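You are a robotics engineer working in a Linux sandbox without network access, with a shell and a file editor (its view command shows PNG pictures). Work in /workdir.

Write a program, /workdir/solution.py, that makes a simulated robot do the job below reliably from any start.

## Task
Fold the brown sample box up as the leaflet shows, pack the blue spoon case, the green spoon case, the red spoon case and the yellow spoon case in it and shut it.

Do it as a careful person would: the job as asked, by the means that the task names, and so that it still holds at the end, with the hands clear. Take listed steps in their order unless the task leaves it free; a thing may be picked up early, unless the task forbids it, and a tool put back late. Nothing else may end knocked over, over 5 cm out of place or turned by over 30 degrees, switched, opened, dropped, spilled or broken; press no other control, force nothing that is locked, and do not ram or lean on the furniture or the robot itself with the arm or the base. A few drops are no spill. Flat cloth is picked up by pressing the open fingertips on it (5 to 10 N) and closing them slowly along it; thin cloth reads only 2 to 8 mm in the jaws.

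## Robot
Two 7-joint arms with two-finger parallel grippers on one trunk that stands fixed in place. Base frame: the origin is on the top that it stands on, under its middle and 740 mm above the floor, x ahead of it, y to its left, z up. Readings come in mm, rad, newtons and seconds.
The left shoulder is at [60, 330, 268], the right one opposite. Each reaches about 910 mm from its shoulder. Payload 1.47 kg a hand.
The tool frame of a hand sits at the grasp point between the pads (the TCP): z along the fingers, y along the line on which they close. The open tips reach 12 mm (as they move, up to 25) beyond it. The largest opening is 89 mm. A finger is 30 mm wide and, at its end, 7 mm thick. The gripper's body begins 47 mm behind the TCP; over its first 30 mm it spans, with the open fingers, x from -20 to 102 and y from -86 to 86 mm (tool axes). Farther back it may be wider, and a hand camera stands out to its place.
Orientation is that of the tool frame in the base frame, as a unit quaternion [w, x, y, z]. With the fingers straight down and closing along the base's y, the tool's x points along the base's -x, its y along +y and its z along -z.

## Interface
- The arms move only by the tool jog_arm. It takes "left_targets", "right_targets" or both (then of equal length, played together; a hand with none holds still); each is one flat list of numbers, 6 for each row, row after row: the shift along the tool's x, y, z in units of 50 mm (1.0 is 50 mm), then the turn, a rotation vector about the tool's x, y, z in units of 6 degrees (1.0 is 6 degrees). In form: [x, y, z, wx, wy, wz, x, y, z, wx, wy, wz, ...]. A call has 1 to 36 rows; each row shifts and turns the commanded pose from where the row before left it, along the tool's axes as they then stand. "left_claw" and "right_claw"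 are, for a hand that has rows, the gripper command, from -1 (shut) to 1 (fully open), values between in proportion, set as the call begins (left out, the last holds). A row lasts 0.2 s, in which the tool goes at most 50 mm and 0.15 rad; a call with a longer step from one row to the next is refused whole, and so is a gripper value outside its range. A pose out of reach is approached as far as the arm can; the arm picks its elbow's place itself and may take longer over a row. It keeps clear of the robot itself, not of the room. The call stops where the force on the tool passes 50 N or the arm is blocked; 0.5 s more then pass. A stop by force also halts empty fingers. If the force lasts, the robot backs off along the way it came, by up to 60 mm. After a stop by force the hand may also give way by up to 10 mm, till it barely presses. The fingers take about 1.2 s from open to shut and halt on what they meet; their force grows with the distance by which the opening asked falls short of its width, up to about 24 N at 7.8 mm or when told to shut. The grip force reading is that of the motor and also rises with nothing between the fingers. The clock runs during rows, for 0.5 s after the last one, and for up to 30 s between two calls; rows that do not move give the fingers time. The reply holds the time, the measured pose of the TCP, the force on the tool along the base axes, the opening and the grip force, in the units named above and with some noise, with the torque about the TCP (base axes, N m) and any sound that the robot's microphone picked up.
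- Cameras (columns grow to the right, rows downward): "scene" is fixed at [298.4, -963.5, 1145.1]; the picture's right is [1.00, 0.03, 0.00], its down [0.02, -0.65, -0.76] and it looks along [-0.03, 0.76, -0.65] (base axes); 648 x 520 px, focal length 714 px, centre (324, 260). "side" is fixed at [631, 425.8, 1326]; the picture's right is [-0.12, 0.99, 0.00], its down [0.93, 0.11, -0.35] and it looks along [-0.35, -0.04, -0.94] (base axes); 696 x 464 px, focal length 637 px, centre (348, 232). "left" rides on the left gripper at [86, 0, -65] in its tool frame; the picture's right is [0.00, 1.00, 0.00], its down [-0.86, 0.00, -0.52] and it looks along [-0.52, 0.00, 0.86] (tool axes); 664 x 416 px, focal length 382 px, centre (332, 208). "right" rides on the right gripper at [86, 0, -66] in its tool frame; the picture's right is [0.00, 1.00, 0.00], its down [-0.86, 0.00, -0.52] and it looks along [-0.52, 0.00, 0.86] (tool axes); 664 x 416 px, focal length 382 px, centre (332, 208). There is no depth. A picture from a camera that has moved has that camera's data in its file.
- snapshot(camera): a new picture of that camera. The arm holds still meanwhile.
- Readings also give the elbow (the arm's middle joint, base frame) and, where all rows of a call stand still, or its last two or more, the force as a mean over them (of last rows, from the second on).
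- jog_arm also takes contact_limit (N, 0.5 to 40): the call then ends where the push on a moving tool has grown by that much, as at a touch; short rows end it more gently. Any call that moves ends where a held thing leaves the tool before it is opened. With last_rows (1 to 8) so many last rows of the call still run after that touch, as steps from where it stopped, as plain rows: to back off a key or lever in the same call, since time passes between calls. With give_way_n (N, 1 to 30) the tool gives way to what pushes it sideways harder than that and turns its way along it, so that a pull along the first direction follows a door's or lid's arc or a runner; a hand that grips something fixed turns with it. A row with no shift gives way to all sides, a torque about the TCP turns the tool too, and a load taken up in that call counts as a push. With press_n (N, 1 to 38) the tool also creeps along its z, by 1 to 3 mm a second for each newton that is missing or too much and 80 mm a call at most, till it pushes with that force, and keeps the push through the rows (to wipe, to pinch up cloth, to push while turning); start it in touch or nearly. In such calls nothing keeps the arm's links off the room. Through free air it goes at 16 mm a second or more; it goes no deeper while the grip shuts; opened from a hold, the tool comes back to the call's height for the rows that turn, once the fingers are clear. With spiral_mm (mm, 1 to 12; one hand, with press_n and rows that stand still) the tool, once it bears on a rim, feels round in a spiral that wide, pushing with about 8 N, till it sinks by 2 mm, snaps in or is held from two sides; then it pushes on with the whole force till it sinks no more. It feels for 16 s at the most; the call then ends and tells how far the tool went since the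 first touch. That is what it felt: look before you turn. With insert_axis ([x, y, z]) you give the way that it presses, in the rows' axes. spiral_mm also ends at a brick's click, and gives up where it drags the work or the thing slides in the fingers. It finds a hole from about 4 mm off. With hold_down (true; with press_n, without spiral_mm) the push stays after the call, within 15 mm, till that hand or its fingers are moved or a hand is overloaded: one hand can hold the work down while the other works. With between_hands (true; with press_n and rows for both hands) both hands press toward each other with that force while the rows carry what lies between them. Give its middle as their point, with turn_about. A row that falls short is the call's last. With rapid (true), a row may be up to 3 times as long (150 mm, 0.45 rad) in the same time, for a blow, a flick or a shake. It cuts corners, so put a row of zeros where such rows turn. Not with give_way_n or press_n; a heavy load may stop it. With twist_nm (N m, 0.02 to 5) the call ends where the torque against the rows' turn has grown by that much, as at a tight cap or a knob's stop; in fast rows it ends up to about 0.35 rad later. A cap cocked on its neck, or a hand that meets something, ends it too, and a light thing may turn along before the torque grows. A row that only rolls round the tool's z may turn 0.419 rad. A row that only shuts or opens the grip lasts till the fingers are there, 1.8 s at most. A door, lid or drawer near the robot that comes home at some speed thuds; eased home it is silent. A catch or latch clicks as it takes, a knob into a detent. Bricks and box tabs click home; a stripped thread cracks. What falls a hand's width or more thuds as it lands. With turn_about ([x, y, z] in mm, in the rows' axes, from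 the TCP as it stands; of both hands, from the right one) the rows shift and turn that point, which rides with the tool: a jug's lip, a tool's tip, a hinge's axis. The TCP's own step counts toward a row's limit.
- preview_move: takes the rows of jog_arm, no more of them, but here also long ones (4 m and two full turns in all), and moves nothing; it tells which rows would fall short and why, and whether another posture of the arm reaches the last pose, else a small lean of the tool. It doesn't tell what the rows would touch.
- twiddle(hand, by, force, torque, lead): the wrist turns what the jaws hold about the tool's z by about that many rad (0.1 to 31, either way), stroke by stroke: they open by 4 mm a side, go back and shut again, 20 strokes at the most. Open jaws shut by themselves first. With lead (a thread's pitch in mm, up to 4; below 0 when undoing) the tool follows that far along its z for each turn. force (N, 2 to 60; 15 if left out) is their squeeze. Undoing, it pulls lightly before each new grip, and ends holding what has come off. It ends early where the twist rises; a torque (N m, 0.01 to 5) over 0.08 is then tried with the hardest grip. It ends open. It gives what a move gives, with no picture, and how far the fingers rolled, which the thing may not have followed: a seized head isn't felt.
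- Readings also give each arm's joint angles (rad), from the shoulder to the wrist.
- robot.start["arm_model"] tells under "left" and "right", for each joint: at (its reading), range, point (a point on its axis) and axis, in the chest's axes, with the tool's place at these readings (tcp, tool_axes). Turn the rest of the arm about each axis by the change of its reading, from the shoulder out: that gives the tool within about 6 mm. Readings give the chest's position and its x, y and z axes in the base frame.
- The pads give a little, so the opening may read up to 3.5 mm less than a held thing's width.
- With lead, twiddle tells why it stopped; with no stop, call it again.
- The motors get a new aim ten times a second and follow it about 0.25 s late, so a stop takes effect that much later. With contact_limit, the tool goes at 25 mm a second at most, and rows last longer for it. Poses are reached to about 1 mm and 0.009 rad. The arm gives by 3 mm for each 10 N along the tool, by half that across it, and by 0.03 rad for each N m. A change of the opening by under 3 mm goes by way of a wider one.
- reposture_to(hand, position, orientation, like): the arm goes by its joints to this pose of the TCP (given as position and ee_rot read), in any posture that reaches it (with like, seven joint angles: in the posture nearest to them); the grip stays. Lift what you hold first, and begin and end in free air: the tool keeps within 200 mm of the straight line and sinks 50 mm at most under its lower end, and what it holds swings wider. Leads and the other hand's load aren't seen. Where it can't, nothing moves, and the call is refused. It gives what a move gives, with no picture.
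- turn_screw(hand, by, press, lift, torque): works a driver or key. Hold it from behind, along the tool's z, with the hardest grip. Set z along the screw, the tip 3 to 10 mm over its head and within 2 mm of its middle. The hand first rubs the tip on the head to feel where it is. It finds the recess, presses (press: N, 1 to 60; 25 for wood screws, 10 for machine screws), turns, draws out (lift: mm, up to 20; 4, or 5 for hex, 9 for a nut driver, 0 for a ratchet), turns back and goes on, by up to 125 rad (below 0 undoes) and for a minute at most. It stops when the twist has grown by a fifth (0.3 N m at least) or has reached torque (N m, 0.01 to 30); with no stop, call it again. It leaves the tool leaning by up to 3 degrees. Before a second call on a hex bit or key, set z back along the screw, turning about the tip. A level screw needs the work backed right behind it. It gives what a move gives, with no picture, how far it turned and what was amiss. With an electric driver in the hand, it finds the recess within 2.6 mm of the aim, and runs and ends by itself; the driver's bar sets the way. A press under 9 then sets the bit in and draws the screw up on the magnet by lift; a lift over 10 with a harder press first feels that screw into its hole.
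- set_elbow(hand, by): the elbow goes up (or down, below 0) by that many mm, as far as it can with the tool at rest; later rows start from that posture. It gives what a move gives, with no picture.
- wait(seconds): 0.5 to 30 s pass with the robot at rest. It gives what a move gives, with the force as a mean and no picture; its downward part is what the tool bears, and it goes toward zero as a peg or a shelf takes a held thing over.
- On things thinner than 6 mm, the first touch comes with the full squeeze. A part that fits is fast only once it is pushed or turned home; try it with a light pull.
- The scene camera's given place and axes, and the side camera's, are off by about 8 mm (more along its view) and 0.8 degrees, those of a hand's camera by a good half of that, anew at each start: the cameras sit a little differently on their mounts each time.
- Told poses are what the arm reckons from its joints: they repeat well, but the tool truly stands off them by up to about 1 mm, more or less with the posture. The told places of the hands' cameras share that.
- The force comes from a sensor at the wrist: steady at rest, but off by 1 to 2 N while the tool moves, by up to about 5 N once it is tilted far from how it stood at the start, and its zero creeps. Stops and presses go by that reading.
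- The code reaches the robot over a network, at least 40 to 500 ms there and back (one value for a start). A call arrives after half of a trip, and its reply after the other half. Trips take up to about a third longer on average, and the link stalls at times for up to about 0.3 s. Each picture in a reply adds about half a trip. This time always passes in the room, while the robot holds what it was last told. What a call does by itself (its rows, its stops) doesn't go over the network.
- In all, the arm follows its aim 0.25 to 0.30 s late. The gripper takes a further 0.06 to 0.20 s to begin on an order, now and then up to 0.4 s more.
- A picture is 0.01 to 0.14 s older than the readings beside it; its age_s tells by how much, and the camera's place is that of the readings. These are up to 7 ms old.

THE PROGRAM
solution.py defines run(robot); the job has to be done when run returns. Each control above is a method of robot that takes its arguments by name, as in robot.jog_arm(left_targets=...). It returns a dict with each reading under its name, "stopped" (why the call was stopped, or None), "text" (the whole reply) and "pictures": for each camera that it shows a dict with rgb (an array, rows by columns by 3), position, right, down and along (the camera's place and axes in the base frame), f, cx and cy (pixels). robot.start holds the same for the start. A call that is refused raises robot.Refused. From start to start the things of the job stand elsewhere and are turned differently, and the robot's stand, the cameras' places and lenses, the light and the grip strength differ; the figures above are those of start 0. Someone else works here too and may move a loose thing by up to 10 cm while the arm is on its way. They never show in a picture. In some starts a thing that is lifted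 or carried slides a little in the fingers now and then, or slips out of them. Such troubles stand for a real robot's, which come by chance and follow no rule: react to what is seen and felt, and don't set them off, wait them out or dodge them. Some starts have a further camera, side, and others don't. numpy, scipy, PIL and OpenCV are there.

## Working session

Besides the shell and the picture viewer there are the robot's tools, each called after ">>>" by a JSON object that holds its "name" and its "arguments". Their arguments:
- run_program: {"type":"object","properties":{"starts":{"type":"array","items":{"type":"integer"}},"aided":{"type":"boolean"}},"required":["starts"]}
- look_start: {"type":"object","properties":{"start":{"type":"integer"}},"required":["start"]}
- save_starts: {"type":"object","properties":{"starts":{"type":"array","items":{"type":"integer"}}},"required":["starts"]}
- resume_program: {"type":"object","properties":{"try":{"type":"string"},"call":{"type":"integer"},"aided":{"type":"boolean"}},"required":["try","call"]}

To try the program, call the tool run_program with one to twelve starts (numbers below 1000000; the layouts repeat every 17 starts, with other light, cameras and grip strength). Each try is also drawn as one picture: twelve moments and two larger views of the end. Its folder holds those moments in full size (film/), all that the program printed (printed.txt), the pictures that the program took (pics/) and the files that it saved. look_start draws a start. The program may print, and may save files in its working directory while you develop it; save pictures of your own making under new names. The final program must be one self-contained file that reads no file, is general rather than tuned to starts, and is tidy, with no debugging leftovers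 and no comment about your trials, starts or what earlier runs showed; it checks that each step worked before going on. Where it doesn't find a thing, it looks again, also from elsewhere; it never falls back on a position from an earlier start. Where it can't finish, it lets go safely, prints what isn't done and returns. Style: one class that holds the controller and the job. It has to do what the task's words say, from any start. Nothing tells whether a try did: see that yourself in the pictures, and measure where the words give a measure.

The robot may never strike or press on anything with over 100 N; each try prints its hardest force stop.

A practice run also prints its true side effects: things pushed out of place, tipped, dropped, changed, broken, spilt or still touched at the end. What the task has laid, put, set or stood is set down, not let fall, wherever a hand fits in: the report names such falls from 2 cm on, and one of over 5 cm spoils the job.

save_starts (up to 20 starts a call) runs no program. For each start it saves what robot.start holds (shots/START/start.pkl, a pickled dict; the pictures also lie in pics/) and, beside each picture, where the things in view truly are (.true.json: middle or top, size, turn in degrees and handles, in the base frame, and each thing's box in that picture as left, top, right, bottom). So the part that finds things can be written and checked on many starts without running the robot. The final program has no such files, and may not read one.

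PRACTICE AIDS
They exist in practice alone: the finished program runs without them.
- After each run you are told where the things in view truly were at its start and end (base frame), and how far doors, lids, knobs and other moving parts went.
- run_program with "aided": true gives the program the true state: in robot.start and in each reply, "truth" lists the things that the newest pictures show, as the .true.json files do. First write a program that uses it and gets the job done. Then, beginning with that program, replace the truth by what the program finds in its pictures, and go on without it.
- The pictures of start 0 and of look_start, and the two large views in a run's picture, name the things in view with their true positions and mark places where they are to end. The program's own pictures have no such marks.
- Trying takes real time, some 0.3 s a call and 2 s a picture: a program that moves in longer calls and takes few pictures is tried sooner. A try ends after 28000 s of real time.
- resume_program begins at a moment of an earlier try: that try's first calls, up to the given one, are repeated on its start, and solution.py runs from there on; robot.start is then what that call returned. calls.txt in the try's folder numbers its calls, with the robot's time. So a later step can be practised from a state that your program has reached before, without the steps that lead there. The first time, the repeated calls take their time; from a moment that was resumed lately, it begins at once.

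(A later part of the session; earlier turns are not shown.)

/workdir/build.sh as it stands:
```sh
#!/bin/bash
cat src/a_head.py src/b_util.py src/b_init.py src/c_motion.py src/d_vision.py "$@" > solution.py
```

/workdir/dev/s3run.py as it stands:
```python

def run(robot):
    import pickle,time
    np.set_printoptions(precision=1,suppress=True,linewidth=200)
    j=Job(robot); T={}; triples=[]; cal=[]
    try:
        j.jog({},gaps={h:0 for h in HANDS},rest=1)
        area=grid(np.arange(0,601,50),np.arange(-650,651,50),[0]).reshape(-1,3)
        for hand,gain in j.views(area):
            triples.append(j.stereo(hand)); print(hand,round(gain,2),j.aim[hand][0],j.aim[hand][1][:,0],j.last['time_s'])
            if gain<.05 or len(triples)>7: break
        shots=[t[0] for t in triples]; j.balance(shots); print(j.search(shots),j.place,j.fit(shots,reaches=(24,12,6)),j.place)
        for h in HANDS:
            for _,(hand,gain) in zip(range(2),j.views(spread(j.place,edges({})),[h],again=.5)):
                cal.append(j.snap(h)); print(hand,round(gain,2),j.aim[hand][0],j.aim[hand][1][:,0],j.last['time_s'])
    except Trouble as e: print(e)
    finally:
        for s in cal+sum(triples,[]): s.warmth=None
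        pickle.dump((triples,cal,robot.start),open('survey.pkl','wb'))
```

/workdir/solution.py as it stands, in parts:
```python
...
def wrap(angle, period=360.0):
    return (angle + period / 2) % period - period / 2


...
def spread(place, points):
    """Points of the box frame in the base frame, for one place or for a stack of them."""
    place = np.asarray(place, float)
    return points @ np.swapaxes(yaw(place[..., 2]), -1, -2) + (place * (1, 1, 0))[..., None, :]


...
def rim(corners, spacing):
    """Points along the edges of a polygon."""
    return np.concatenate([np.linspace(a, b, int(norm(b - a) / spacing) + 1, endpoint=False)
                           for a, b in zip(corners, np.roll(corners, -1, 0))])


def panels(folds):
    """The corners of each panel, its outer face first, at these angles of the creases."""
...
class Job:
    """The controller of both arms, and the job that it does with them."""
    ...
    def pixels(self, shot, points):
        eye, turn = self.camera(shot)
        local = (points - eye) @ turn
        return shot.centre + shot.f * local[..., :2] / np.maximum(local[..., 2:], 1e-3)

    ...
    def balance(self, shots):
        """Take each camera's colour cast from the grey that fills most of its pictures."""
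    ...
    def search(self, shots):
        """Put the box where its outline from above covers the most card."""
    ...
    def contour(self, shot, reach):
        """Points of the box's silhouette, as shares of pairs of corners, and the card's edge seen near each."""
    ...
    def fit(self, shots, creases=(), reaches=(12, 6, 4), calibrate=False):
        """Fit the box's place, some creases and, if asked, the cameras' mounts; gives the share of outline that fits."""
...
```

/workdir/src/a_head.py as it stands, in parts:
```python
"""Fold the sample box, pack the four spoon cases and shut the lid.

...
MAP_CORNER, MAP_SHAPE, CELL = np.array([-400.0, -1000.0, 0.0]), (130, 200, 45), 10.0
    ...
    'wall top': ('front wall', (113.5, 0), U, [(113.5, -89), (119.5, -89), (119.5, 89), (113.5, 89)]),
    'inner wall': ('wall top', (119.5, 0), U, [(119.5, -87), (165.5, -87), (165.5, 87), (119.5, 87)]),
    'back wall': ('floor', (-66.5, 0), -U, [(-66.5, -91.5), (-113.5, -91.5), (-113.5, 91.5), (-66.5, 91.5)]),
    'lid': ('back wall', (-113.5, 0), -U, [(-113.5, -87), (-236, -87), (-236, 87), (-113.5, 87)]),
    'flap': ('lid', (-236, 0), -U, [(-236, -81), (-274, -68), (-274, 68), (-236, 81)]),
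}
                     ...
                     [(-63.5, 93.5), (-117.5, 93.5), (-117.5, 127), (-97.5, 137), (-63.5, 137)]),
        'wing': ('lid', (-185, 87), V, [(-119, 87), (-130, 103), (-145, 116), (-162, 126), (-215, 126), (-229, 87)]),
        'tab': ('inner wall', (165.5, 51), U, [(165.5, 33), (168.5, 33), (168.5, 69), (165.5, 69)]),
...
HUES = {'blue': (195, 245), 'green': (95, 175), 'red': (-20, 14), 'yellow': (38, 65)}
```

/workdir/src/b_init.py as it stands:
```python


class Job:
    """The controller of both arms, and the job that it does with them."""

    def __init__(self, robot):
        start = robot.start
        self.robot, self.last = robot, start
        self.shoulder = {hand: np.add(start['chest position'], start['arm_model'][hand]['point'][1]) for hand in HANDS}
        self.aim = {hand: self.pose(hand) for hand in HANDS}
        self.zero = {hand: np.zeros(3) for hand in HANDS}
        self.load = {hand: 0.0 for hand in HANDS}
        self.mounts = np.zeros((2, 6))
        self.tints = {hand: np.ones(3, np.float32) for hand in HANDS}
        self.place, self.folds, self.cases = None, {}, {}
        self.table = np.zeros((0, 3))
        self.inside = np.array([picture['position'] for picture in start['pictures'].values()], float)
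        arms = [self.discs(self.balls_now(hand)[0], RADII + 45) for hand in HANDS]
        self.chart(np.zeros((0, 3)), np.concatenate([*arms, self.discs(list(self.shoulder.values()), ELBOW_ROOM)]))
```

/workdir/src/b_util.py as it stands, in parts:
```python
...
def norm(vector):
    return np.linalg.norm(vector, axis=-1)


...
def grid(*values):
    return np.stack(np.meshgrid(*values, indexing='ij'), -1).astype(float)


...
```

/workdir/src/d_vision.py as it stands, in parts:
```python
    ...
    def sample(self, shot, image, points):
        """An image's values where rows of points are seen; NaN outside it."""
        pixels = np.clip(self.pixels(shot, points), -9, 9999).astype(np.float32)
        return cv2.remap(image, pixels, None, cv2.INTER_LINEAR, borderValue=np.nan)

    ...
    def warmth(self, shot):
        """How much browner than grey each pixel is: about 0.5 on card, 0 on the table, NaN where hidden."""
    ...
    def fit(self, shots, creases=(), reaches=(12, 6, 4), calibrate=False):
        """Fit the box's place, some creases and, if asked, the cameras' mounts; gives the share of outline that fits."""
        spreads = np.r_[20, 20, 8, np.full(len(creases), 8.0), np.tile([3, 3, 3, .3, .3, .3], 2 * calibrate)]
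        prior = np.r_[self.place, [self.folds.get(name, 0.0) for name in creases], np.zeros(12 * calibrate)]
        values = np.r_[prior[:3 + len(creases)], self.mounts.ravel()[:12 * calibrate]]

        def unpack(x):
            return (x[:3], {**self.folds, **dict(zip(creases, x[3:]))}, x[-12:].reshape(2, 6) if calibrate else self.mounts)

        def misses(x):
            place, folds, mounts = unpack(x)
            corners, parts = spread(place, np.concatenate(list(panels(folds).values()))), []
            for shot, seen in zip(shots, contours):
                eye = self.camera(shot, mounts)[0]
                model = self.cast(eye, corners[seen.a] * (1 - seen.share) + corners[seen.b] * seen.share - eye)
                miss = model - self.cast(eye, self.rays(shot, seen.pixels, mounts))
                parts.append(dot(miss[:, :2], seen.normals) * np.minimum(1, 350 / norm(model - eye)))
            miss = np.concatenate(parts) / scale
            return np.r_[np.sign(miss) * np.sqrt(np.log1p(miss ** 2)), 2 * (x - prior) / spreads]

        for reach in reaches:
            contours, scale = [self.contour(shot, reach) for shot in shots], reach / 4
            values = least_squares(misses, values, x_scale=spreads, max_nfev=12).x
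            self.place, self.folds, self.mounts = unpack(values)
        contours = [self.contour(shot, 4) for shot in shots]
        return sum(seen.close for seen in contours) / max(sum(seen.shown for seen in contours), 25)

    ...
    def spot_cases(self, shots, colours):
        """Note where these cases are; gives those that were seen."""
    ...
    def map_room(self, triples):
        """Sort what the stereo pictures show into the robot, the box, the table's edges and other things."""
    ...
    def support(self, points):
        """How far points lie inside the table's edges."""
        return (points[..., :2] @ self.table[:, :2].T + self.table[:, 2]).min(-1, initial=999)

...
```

```bash
cd /workdir; mkdir -p sv; for i in 0 1 2 3 4 5 6 7 8 9 10 11; do cp runs/042_start$i/survey.pkl sv/$i.pkl; done; du -sh sv runs; df -h . | tail -1
cat > dev/v1.py <<'E'
import sys,pickle,json,time,glob; sys.path.insert(0,'.')
import numpy as np, cv2
import solution as S
from solution import *
np.set_printoptions(precision=1,suppress=True,linewidth=200)
class R: pass
def load(n):
    triples,cal,start=pickle.load(open(f'sv/{n}.pkl','rb')); r=R(); r.start=start; j=Job(r)
    T={}
    for f in glob.glob(f'shots/{n}/pics/*.true.json'):
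        for t in json.load(open(f))['things']: T[t['name']]=t
    b=T['brown sample box']; j.true=np.array([*b['centre'][:2],b['yaw']-90]); j.T=T
    return j,triples,cal
def overlay(j,s,scale=1):
    im=cv2.resize(s.rgb,None,fx=scale,fy=scale).copy(); im[cv2.resize(np.uint8(s.hidden),None,fx=scale,fy=scale)>0]//=2
    for name,c in panels(j.folds).items():
        p=j.pixels(s,rim(spread(j.place,c[len(c)//2:]),4))
        for x,y in p:
            if 0<=x<664 and 0<=y<416: cv2.circle(im,(int((x+.5)*scale),int((y+.5)*scale)),0,(0,0,255),-1)
    for x,y in j.contour(s,6).pixels: cv2.circle(im,(int((x+.5)*scale),int((y+.5)*scale)),1,(255,0,0),-1)
    return im
def save(name,ims,cols=2):
    ims=list(ims)
    while len(ims)%cols: ims.append(ims[0]*0)
    cv2.imwrite(name,np.vstack([np.hstack(ims[i:i+cols]) for i in range(0,len(ims),cols)])[...,::-1])
if __name__=='__main__':
  for n in map(int,sys.argv[1:]):
    j,triples,cal=load(n); shots=[t[0] for t in triples]; t0=time.time()
    j.balance(shots+cal); j.search(shots); a=j.fit(shots,reaches=(24,12,6)); e0=wrap(j.place-j.true)
    b=j.fit(shots+cal,reaches=(12,12,6,4),calibrate=True)
    print(n,'%.2f'%a,e0,'%.2f'%b,wrap(j.place-j.true),j.mounts[0],j.mounts[1],'%.1fs'%(time.time()-t0))
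    save(f'v/fit{n}.png',[overlay(j,s) for s in (cal+shots)[:6]])
E
python dev/v1.py 0 1 2 3 4 5 6 7 8 9 10 11
```

```text
357M	sv
978M	runs
/dev/vda        252G  2.8G   79G   4% /
0 0.36 [-0.6 -1.1  0.5] 0.67 [0.8 1.3 0.3] [  0.7  -1.1 -11.1   0.1  -0.    0.2] [-1.6  2.2 -5.2  0.1  0.1 -0.1] 1.7s
1 0.42 [-1.7 -2.3  0.1] 0.95 [-0.6  0.7  0.6] [ 0.6 -5.5 -5.9 -0.3  0.4 -0.6] [ 3.2 -3.6  1.7  0.2  0.1 -0.1] 1.9s
2 0.35 [-3.2  2.  -0.3] 0.81 [-0.7 -0.5  0.1] [ 4.9  3.1 -5.2  0.   0.1  0.1] [ 3.  -4.5  5.6  0.   0.   0. ] 2.2s
3 0.41 [ 0.2 -1.7  1. ] 0.96 [-1.2 -0.2  0.6] [ 0.4 -3.8 -7.5 -0.2 -0.1  0. ] [-0.7 -2.9  3.7  0.3 -0.3  0. ] 1.8s
4 0.42 [ 0.   6.3 -0.5] 0.86 [-0.1  0.5  0.2] [-0.1 -2.4  0.6  0.2 -0.   0. ] [ 3.5 -3.8  4.8  0.  -0.2 -0.2] 1.7s
5 0.49 [ 1.6  0.9 -0.3] 0.69 [-0.8  0.2 -0.3] [-1.8 -0.1  4.5  0.3  0.1 -0.5] [-0.1  1.  -3.9 -0.   0.2 -0. ] 1.8s
6 0.28 [5.3 7.9 0.2] 0.92 [ 0.1  0.8 -0.1] [-0.6  2.9  6.2  0.3  0.1 -0.4] [ 2.9  0.1 13.2  0.5  0.3  0.1] 2.0s
7 0.59 [-3.9  0.1  0.7] 0.86 [-0.3  0.   0.1] [-2.1  0.5  4.5  0.4 -0.2  0.3] [ 3.5 -3.4 -4.8  0.  -0.2 -0.1] 1.8s
8 0.71 [0.  3.8 0.1] 0.92 [0.1 0.9 0.1] [ 0.6 -0.1 -8.5 -0.1 -0.1  0.1] [ 0.  -0.8  1.3  0.1 -0.   0. ] 1.5s
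9 0.57 [-0.3  1.3 -0.2] 0.81 [-0.3  1.3  0. ] [-1.8 -1.6 -4.3  0.1  0.2 -0.2] [-0.1 -3.6  2.   0.1  0.1  0.1] 1.6s
10 0.37 [-5.8 -0.5 -0.1] 0.88 [-0.5  0.9 -0.3] [ 2.2 -1.9  1.3  0.1  0.2  0.1] [-1.6 -3.7  4.3  0.5 -0.1 -0.4] 1.5s
11 0.37 [7.7 1.3 0.4] 0.76 [ 0.6 -0.3  0.4] [-1.7  1.  -1.  -0.2 -0.2  0.1] [ 7.   1.7 -8.8  0.1  0.1  0.4] 1.6s
```

View /workdir/v/fit0.png

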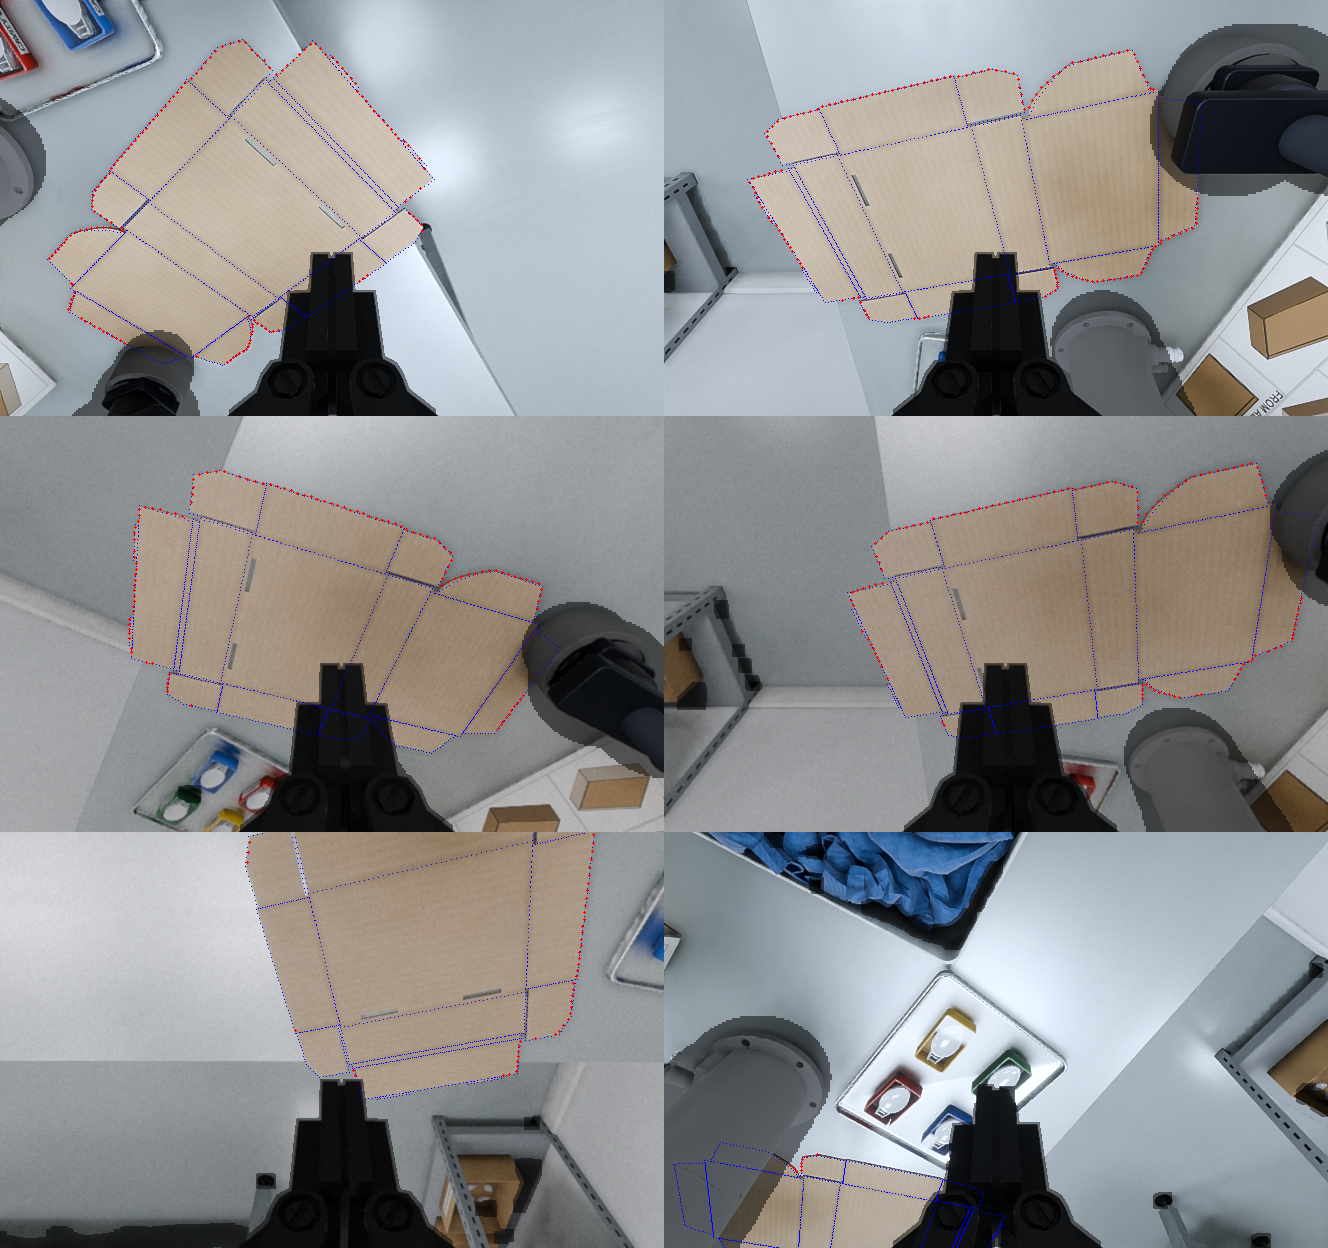

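```bash
cd /workdir; sed -i 's/np.tile(\[3, 3, 3, .3, .3, .3\]/np.tile([3, 3, 7, .35, .35, .35]/' src/d_vision.py; ./build.sh dev/s3run.py
cat > dev/v2.py <<'E'
from v1 import *
g=grid(np.arange(-290,185,.4),np.arange(-150,150,.4),[3])[:,:,0]; acc=[];acc2=[]
for n in (1,3,4,6,7,8,9,10):
    j,triples,cal=load(n); shots=[t[0] for t in triples]
    j.balance(shots+cal); j.search(shots); j.fit(shots,reaches=(24,12,6)); j.fit(shots+cal,reaches=(12,12,6,4),calibrate=True)
    for s in cal:
        P=spread(j.place,g); w=j.sample(s,j.warmth(s),P); w[norm(P-s.eye)>520]=np.nan; acc.append(w)
        gr=np.where(s.hidden,np.nan,s.rgb.mean(2)).astype(np.float32); w2=j.sample(s,gr/cv2.GaussianBlur(s.rgb.mean(2).astype(np.float32),(0,0),6),P); w2[norm(P-s.eye)>520]=np.nan; acc2.append(w2)
m=np.nan_to_num(np.nanmedian(acc,0)); m2=np.nan_to_num(np.nanmean(acc2,0),nan=1)
im=np.uint8(np.clip(m/.5*130+60+(m2-1)*500,0,255))[...,None].repeat(3,2)
for name,c in panels({}).items():
    for u,v,_ in rim(c[:len(c)//2],2.5): im[int(round((u+290)/.4)),int(round((v+150)/.4))]=(255,0,0)
cv2.imwrite('v/mean.png',cv2.resize(im.transpose(1,0,2)[...,::-1],None,fx=1.3,fy=1.3))
E
cd dev && ln -sfn ../sv sv; cd ..; PYTHONPATH=dev python dev/v2.py 2>&1 | tail -3
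```

```text
  File "/workdir/dev/v1.py", line 2, in <module>
    import numpy as np, cv2
ModuleNotFoundError: No module named 'cv2'
```

View /workdir/v/mean.png

```text
The path /workdir/v/mean.png does not exist. Please provide a valid path.
```

```bash
cd /workdir; echo $PYTHONPATH; python dev/v2.py 2>&1 | tail -3
```

```text
(no output)
```

View /workdir/v/mean.png

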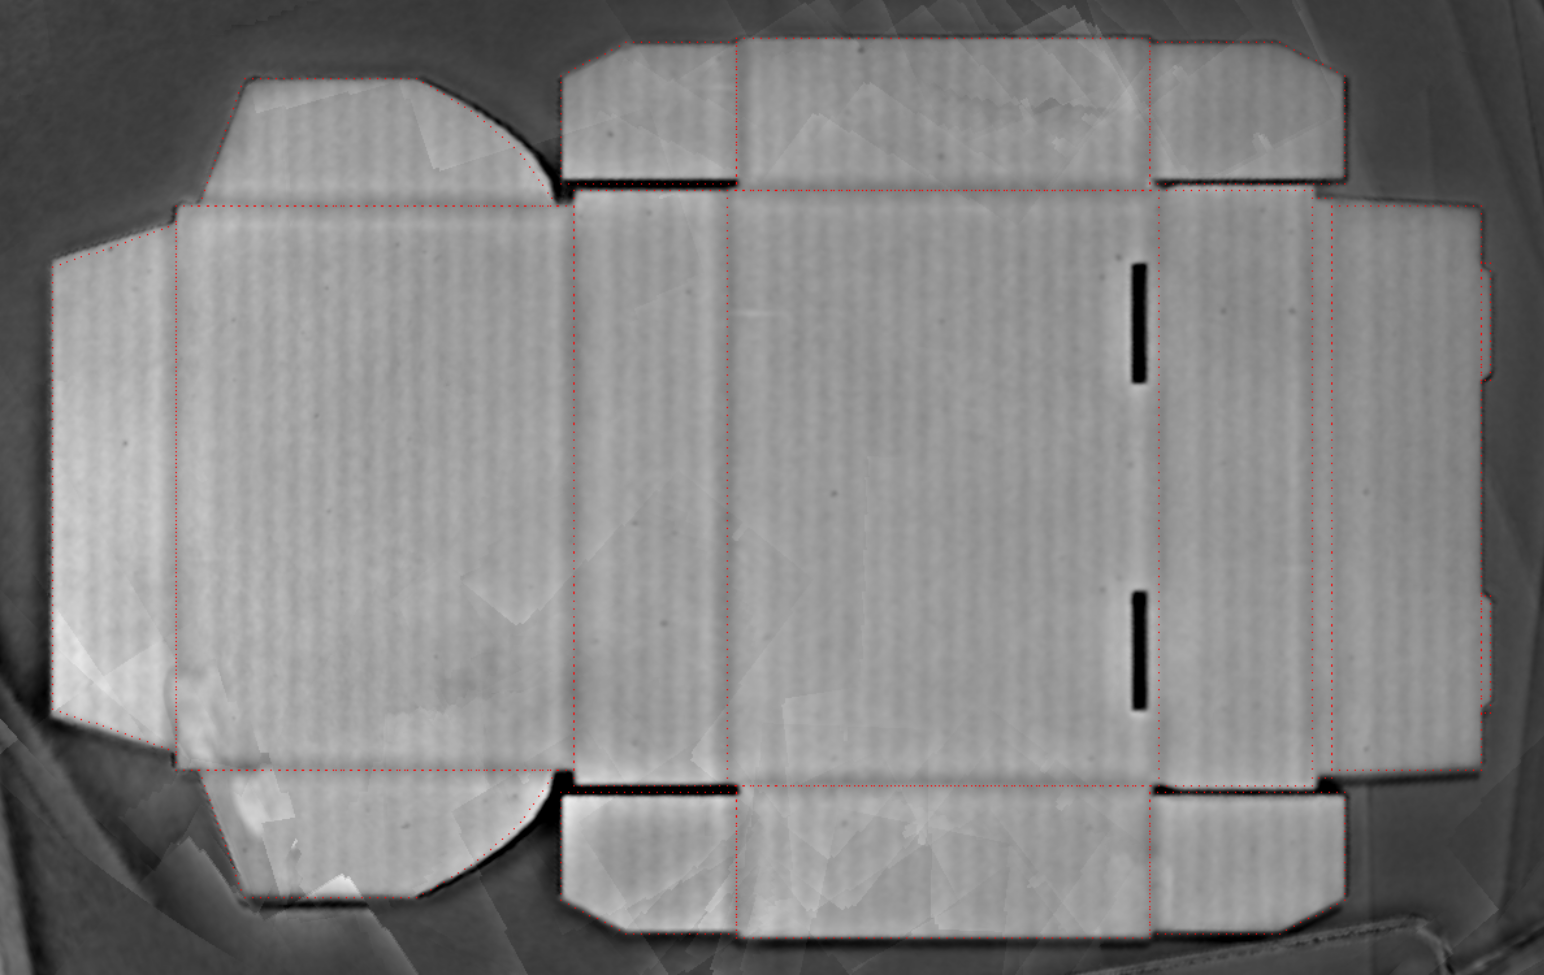

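```bash
cd /workdir; python - <<'E'
import re
s=open('src/a_head.py').read()
s=s.replace("[(-119, 87), (-130, 103), (-145, 116), (-162, 126), (-215, 126), (-229, 87)]","[(-119, 87), (-125, 101), (-139, 114.5), (-160, 126), (-214, 126), (-229, 87)]")
s=s.replace("[(-236, -81), (-274, -68), (-274, 68), (-236, 81)]","[(-236, -82), (-274, -70), (-274, 70), (-236, 82)]")
s=s.replace("[(119.5, -87), (165.5, -87), (165.5, 87), (119.5, 87)]","[(119.5, -89), (165.5, -87), (165.5, 87), (119.5, 89)]")
open('src/a_head.py','w').write(s)
E
./build.sh dev/s3run.py
cat > dev/v3.py <<'E'
from v1 import *
def mapim(j,pts=None,k=.42):
    im=np.full((int(1300*k),int(2000*k),3),255,np.uint8)
    def px(p): return np.int32(np.c_[(1000-p[:,1])*k,(900-p[:,0])*k])
    g=MAP_CORNER[:2]+CELL*grid(*map(range,MAP_SHAPE[:2])).reshape(-1,2)
    for x,y in px(g[(j.field[:,:,44].ravel()<=0)&(np.arange(len(g))%3==0)]): cv2.circle(im,(x,y),0,(0,0,0),-1)
    for x,y in px(g[(j.support(g)<0)]): cv2.circle(im,(x+2,y+2),0,(0,160,255),-1)
    if pts is not None:
        for x,y in px(pts): cv2.circle(im,(x,y),0,(190,190,190),-1)
    t=j.things[np.argsort(j.things[:,2])]
    for (x,y),z in zip(px(t),t[:,2]): cv2.circle(im,(x,y),1,(0,170,0) if z<20 else (0,0,255) if z<60 else (255,140,0) if z<150 else (255,0,0),-1)
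    for c in panels(j.folds).values(): cv2.polylines(im,[px(spread(j.place,c[:len(c)//2]))],True,(140,90,30))
    for sh in j.shoulder.values(): cv2.circle(im,tuple(px(sh[None])[0]),int(66*k),(0,0,0))
    for n in ('box leaflet','steel tray','laundry basket'):
        if n in j.T:
            t=j.T[n]; s=np.array(t['size'])/2; c=spread((*t['centre'][:2],t['yaw']),np.array([(a*s[0],b*s[1],0) for a,b in ((1,1),(1,-1),(-1,-1),(-1,1))])); cv2.polylines(im,[px(c)],True,(200,0,200))
    return im[int(130*k):int(1230*k),int(100*k):int(1900*k)]
if __name__=='__main__':
  ims=[]
  for n in map(int,sys.argv[1:]):
    j,triples,cal=load(n); shots=[t[0] for t in triples]; t0=time.time()
    j.balance(shots+cal); j.search(shots); j.fit(shots,reaches=(24,12,6)); b=j.fit(shots+cal,reaches=(12,12,6,4),calibrate=True)
    j.spot_cases(shots+cal,HUES); e=[]
    for c in HUES:
        t=j.T[c+' spoon case']; e.append(np.r_[j.cases[c][:2]-t['centre'][:2],wrap(j.cases[c][2]-t['yaw'],180)] if c in j.cases else None)
    t1=time.time(); j.map_room(triples)
    print(n,'%.2f'%b,wrap(j.place-j.true),*e,len(j.table),'%.1fs'%(time.time()-t1))
    im=mapim(j).copy(); cv2.putText(im,str(n),(5,25),0,1,(0,0,0),2); ims.append(im)
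    for s in cal+shots: s.warmth=None
    pickle.dump({k:v for k,v in j.__dict__.items() if k!='robot'},open(f'sv/job{n}.pkl','wb'))
  for i in range(0,len(ims),6): save(f'v/map{i//6}.png',ims[i:i+6])
E
python dev/v3.py 0 1 2 3 4 5 6 7 8 9 10 11
```

```text
0 0.67 [0.5 1.2 0.3] None [2.6 0.2 0.6] [2.6 0.6 0.2] [ 2.5 -0.1  0.4] 1 1.8s
1 0.96 [-0.8  0.6  0.6] [ 1.4  0.7 -1.1] [0.1 3.2 1.8] [ 0.6  2.7 -2. ] [ 0.3  2.2 -0.4] 2 2.3s
2 0.82 [-0.5 -0.   0. ] None None [ 0.2 -0.7 -1.3] [ -5.7  13.9 -35.1] 3 2.2s
3 0.97 [-1.3 -0.2  0.6] [ 0.  -2.4  0.9] [-1.5  1.6  0.1] [-3.6 -0.1  0.3] [-1.7 -0.3  0.1] 2 2.0s
4 0.88 [-0.2  0.6  0.1] None None None [-2.1  0.3  0.4] 4 2.4s
5 0.69 [-1.   0.1 -0.5] [-2.2 -1.8  0.6] [-2.2  0.3  0.6] [-2.8  0.6 -1.1] None 2 2.2s
6 0.93 [-0.   0.8 -0. ] [-1.3  2.7 -1.4] [-1.3  2.  -0.6] [ 1.8 -1.4 -0.7] [-2.4 -3.  -0.8] 3 2.1s
7 0.87 [-0.5  0.1  0.1] [-1.4 -3.   1.5] [-1.4 -0.3  0.6] [-0.4  1.7  0.3] [-0.5  1.7  0.9] 3 2.4s
8 0.94 [0.3 0.7 0.1] [-0.7  1.3 -0.4] None [-1.6  2.2 -0.5] None 3 1.8s
9 0.80 [ 0.   1.3 -0. ] [-0.5  0.7  1. ] [ -6.3  -9.5 -24.3] [-1.2  2.2  0.7] [0.2 0.6 0.1] 4 2.1s
10 0.88 [-0.6  0.7 -0.4] [  5.6 -31.7  44.5] [-14.8   6.6 -23.6] [-2.8  2.4  1.5] [-2.8  2.   2. ] 3 2.2s
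11 0.77 [ 0.4 -0.1  0.4] [-2.1  8.5  4. ] [-0.9  2.5  0.9] [-2.2  2.3  0.1] [-16.2  12.2  37.1] 3 2.4s
```

View /workdir/v/map0.png

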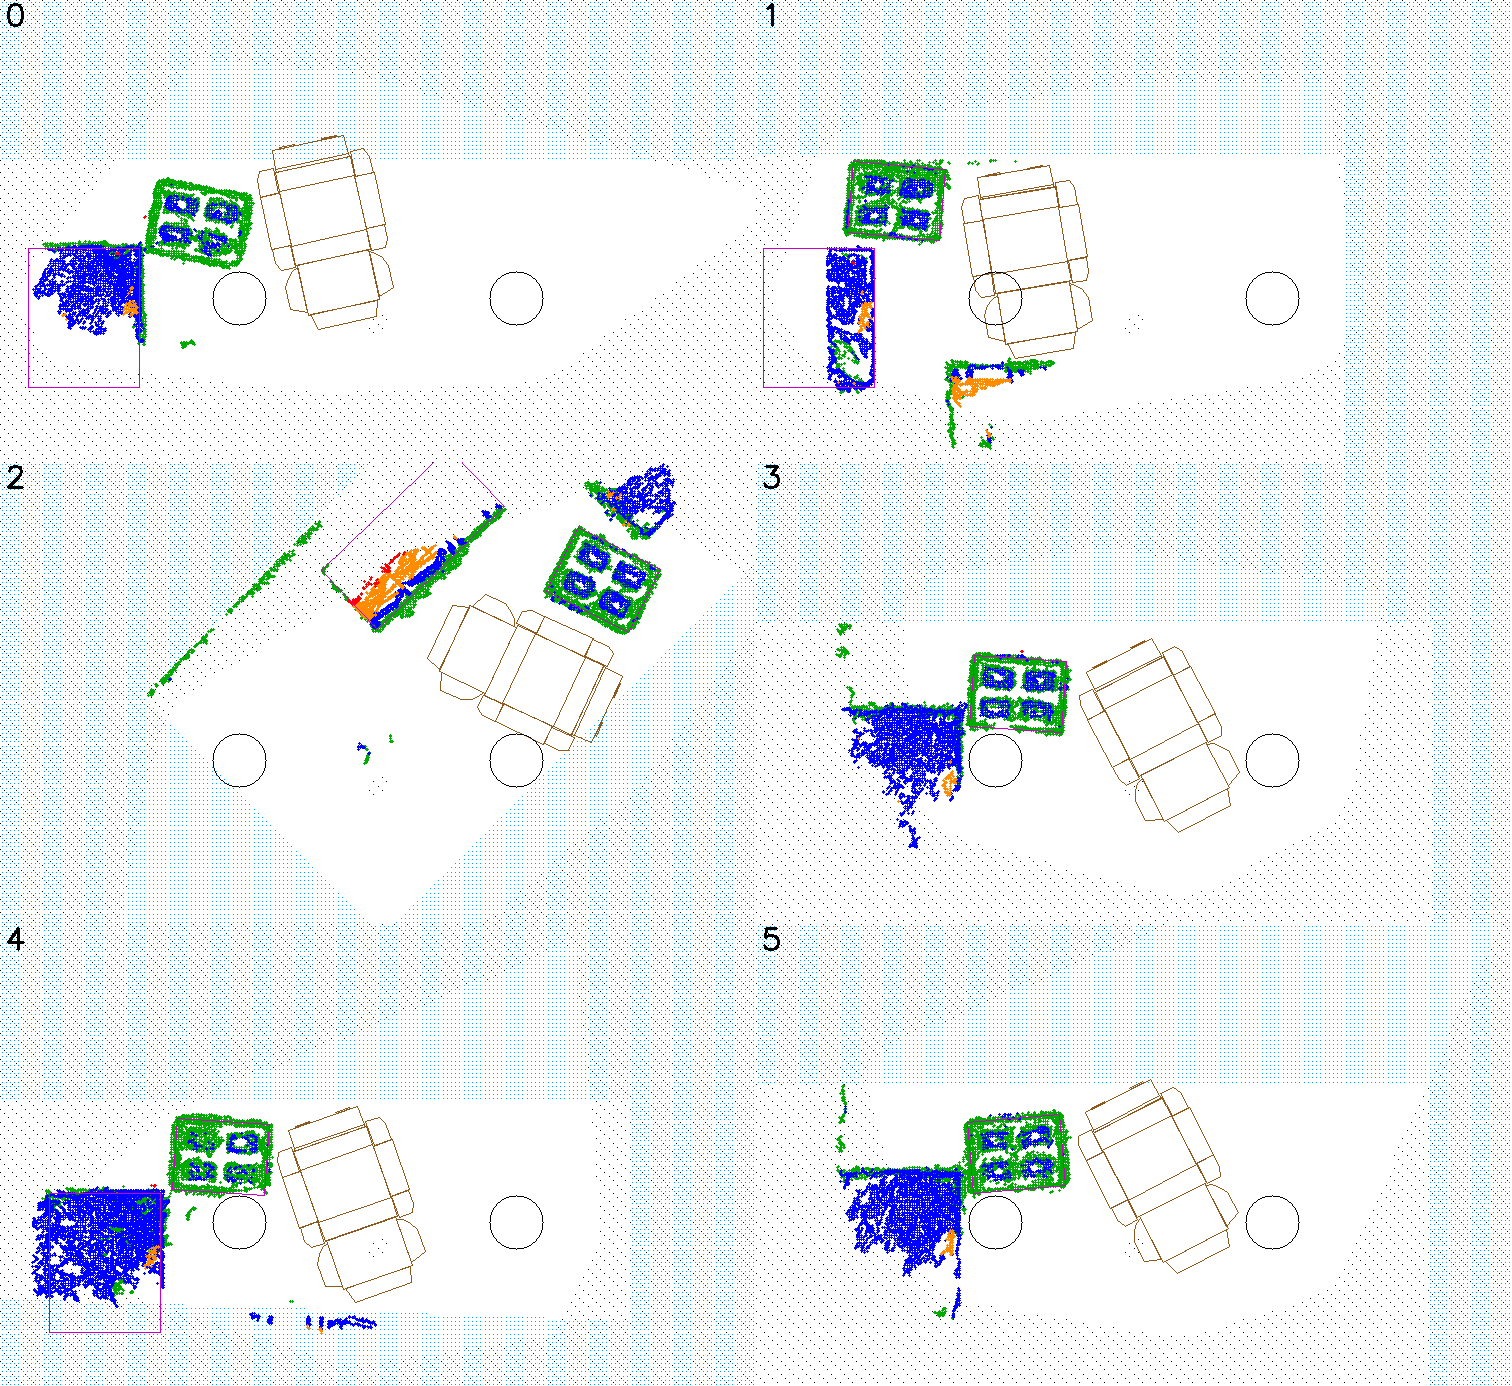

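```bash
cd /workdir; grep -il "drag\|slide" dev/e*.py; for f in e11 e13 e14 e15 e16; do echo "## $f"; cat dev/$f.py; done
```

```text
dev/e12.py
## e11
def run(robot):
    b=B(robot); truth(b)
    X=[1,0,0]
    H=Hinge(b,(20,-91.5),(0,-1),47,X)
    transit(b,'right',*H.at(61,50),claw=-1,say=False,high=150)
    transit(b,'left',*b.tip((20,65,10),[0,-sd(15),-cd(15)],[-1,0,0]),claw=-1,say=False)
    hold(b,'left',28)
    for N in (14,12,16):
        lift(b,'right',H,N,40)
        if ang(b,'left side')>7: break
    else: return
    over(b,'right',H,ang(b,'left side'))
    unhold(b)
    H=Hinge(b,(35,91.5),(0,1),47,X)
    transit(b,'left',*H.at(61,70),say=False,high=100)
    b.go('right',[b.tip((35,-50,70),[0,sd(15),-cd(15)],X),b.tip((35,-50,10),[0,sd(15),-cd(15)],X)],say=False)
    hold(b,'right',28)
    for N in (14,12,16):
        lift(b,'left',H,N,40)
        if ang(b,'right side')>7: break
    else: return
    over(b,'left',H,ang(b,'right side'))
    truth(b,('scene','left','right'))
    ear(b,'left',1,1,X)
    truth(b,('scene','left','right'))
## e13
def run(robot):
    b=B(robot); truth(b,('scene','left','right'))
    X=[1,0,0]; Y=[0,1,0]; h='left'
    b.holder='right'; unhold(b)
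    Z=unit([.25,0,-1])
    b.go('right',[b.tip((-30,-48,75),Z,[0,-1,0]),b.tip((-30,-48,14),Z,[0,-1,0])],say=False)
    hold(b,'right',22)
    H=Hinge(b,(113.5,15),(1,0),52,Y)
    b.go(h,[H.at(70,40)],say=False)
    lift(b,h,H,12,50,steps=(10,12,13,15))
    if ang(b,'wall top')<7: return
    F=Hinge(b,(0,15),(1,0),99,Y)
    P=[F.at(182,1),F.at(170,1)]+[F.at(66.5+95*cd(a)+6.5+a/8,1+95*sd(a)-13) for a in np.linspace(8,52,9)]
    b.go(h,P,step=6); truth(b,(h,),'held')
    F.c[1]=45; b.go(h,[F.at(120,50),F.at(110,30)],step=6); truth(b,(h,),'held')
    b.go(h,[F.at(95,36),F.at(75,38)],step=6); truth(b,(h,),'held')
    b.go(h,[F.at(74,78)],step=6); truth(b,(h,),'held')
    b.go(h,[F.at(63.5+33*cd(a)+6.5,48.5+33*sd(a)) for a in (115,130,145,160)],step=6); truth(b,(h,'scene'),'held')
    b.go(h,[F.at(50,56)],claw=cl(40),step=3,still=2); truth(b,(h,),'open')
    b.go(h,[F.at(50,24)],step=3); truth(b,(h,'scene'),'down')
    b.rel('right',[0,0,8],say=False); b.holder=None; b.go('right',[b.tip((-40,-55,80),Z,[0,-1,0])],say=False)
    b.go(h,[F.at(63.5,20)],claw=-1,step=4,still=4); print(b.last['text'][-300:]); truth(b,(h,'scene'),'pinch')
    b.claw(h,cl(30)); b.rel(h,[0,0,60]); truth(b,(h,'scene','right'),'free')
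## e14
def run(robot):
    b=B(robot); truth(b,('scene','left','right'))
    X=[1,0,0]; Y=[0,1,0]; h='left'
    b.holder='right'; unhold(b)
    Z=unit([.25,0,-1])
    b.go('right',[b.tip((-25,-48,75),Z,[0,-1,0]),b.tip((-25,-48,14),Z,[0,-1,0])],say=False)
    hold(b,'right',22)
    H=Hinge(b,(113.5,15),(1,0),52,Y)
    b.go(h,[H.at(70,40)],say=False)
    lift(b,h,H,12,50,steps=(10,12,13,15))
    if ang(b,'wall top')<7: return
    F=Hinge(b,(0,30),(1,0),99,Y)
    b.go(h,[F.at(149,40)],claw=cl(60),still=4,say=False)
    b.go(h,[F.at(149,1.5)],step=10)
    b.go(h,[F.at(135,2),F.at(116,8)],step=5); truth(b,(h,),'in')
    b.go(h,[F.at(116,14)],claw=-1,still=4); truth(b,(h,),'pinch')
    for A in ((10,20,30),(40,50,60),(70,80,90)):
        b.go(h,[F.at(68+48*cd(a),14+47*sd(a)) for a in A],step=5); truth(b,(h,),'arc')
    truth(b,('scene','right'))
    b.go(h,[F.at(72,70)],claw=cl(40),still=3)
    b.go(h,[F.at(85,110)]); truth(b,(h,'scene'),'free')
    o=20+7
    b.go(h,[F.at(140+o,110),F.at(140+o,58)],say=False)
    b.go(h,[F.at(100+o,68),F.at(70+o,78)],step=6); truth(b,(h,),'held')
    b.go(h,[F.at(63.5+33*cd(a)+o,48.5+33*sd(a)) for a in (100,115,130,145,160)],step=6); truth(b,(h,'scene'),'held')
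    b.go(h,[F.at(58,50)],step=3); truth(b,(h,),'flat')
    b.go(h,[F.at(56,37)],step=3); truth(b,(h,),'down')
    b.go(h,[F.at(56,24)],step=3); truth(b,(h,'scene'),'down')
    b.rel('right',[0,0,8],say=False); b.holder=None; b.go('right',[b.tip((-30,-55,80),Z,[0,-1,0])],say=False)
    b.go(h,[F.at(63.5,20)],claw=-1,step=4,still=4); print(b.last['text'][-300:]); truth(b,(h,'scene'),'pinch')
    b.claw(h,cl(30)); b.rel(h,[0,0,60]); truth(b,(h,'scene','right'),'free')
## e15
def run(robot):
    b=B(robot); truth(b,('scene','left','right'))
    X=[1,0,0]; Y=[0,1,0]; h='left'
    F=Hinge(b,(0,30),(1,0),99,Y)
    b.go(h,[F.at(56,16)],step=2); truth(b,(h,),'down')
    b.go(h,[F.at(56,8)],step=2); truth(b,(h,),'down')
    b.go(h,[F.at(63.5,8)],claw=-1,step=2,still=4); print(b.last['text'][:900]); truth(b,(h,'scene'),'pinch')
    b.go(h,[F.at(63.5,8)],claw=cl(24),still=4); truth(b,(h,),'open')
## e16
def crease(b,h,H,name,top):
    for N in (14,12,16):
        lift(b,h,H,N,40)
        if ang(b,name)>7: break
    else: raise SystemError('no lift')
    over(b,h,H,ang(b,name),top,r=28)
def run(robot):
    b=B(robot); truth(b,('scene','left','right'))
    X=[1,0,0]; Y=[0,1,0]; h='left'
    b.rel(h,[0,0,80],say=False)
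    transit(b,'right',np.array([300,-280,170.]),frame(D,[1,0,0]),say=False)
    transit(b,h,*b.tip((63.5,0,70),D,[0,-1,0]),high=120,say=False)
    b.go(h,[b.tip((63.5,0,14),D,[0,-1,0])],step=15)
    b.claw(h,-1,3)
    O0=b.O.copy(); y0=b.T['brown sample box']['yaw']; W=[]
    for t in np.linspace(0,1,14)[1:]:
        b.O=O0+(np.array([222,95,0])-O0)*t+[20*np.sin(np.pi*t),0,0]; b.Rb=rot([0,0,1],y0+(190-y0)*t-90); W.append(b.tip((63.5,0,15),D,[0,-1,0]))
    b.go(h,W); b.claw(h,cl(24),2); b.rel(h,[0,0,80],say=False); truth(b,('scene','left','right'),'moved')
    # wing on the pole side
    H=Hinge(b,(-185,87),(0,1),39,[-1,0,0])
    Z=[0,sd(15),-cd(15)]
    transit(b,'left',*b.tip((-170,-55,12),Z,[-1,0,0]),claw=-1,say=False,high=120)
    transit(b,'right',*H.at(55,50),say=False,high=120)
    hold(b,'left',25)
    crease(b,'right',H,'right lid wing',168)
    unhold(b)
    H=Hinge(b,(-185,-87),(0,-1),39,[-1,0,0])
    b.go('left',[H.at(55,75)],say=False)
    Z=[0,-sd(15),-cd(15)]
    b.go('right',[b.tip((-170,50,75),Z,[-1,0,0]),b.tip((-170,50,12),Z,[-1,0,0])],say=False)
    hold(b,'right',25)
    crease(b,'left',H,'left lid wing',168)
    unhold(b)
    H=Hinge(b,(-236,-25),(-1,0),38,[0,-1,0])
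    b.go('left',[b.tip((-90,-150,120),D,[-1,0,0])],say=False)
    transit(b,'right',*H.at(55,70),say=False,high=120)
    Z=[-sd(15),0,-cd(15)]
    transit(b,'left',*b.tip((-122,10,12),Z,[0,-1,0]),say=False,high=120)
    hold(b,'left',25)
    crease(b,'right',H,'lid flap',168)
    truth(b,('scene','left','right'))
```

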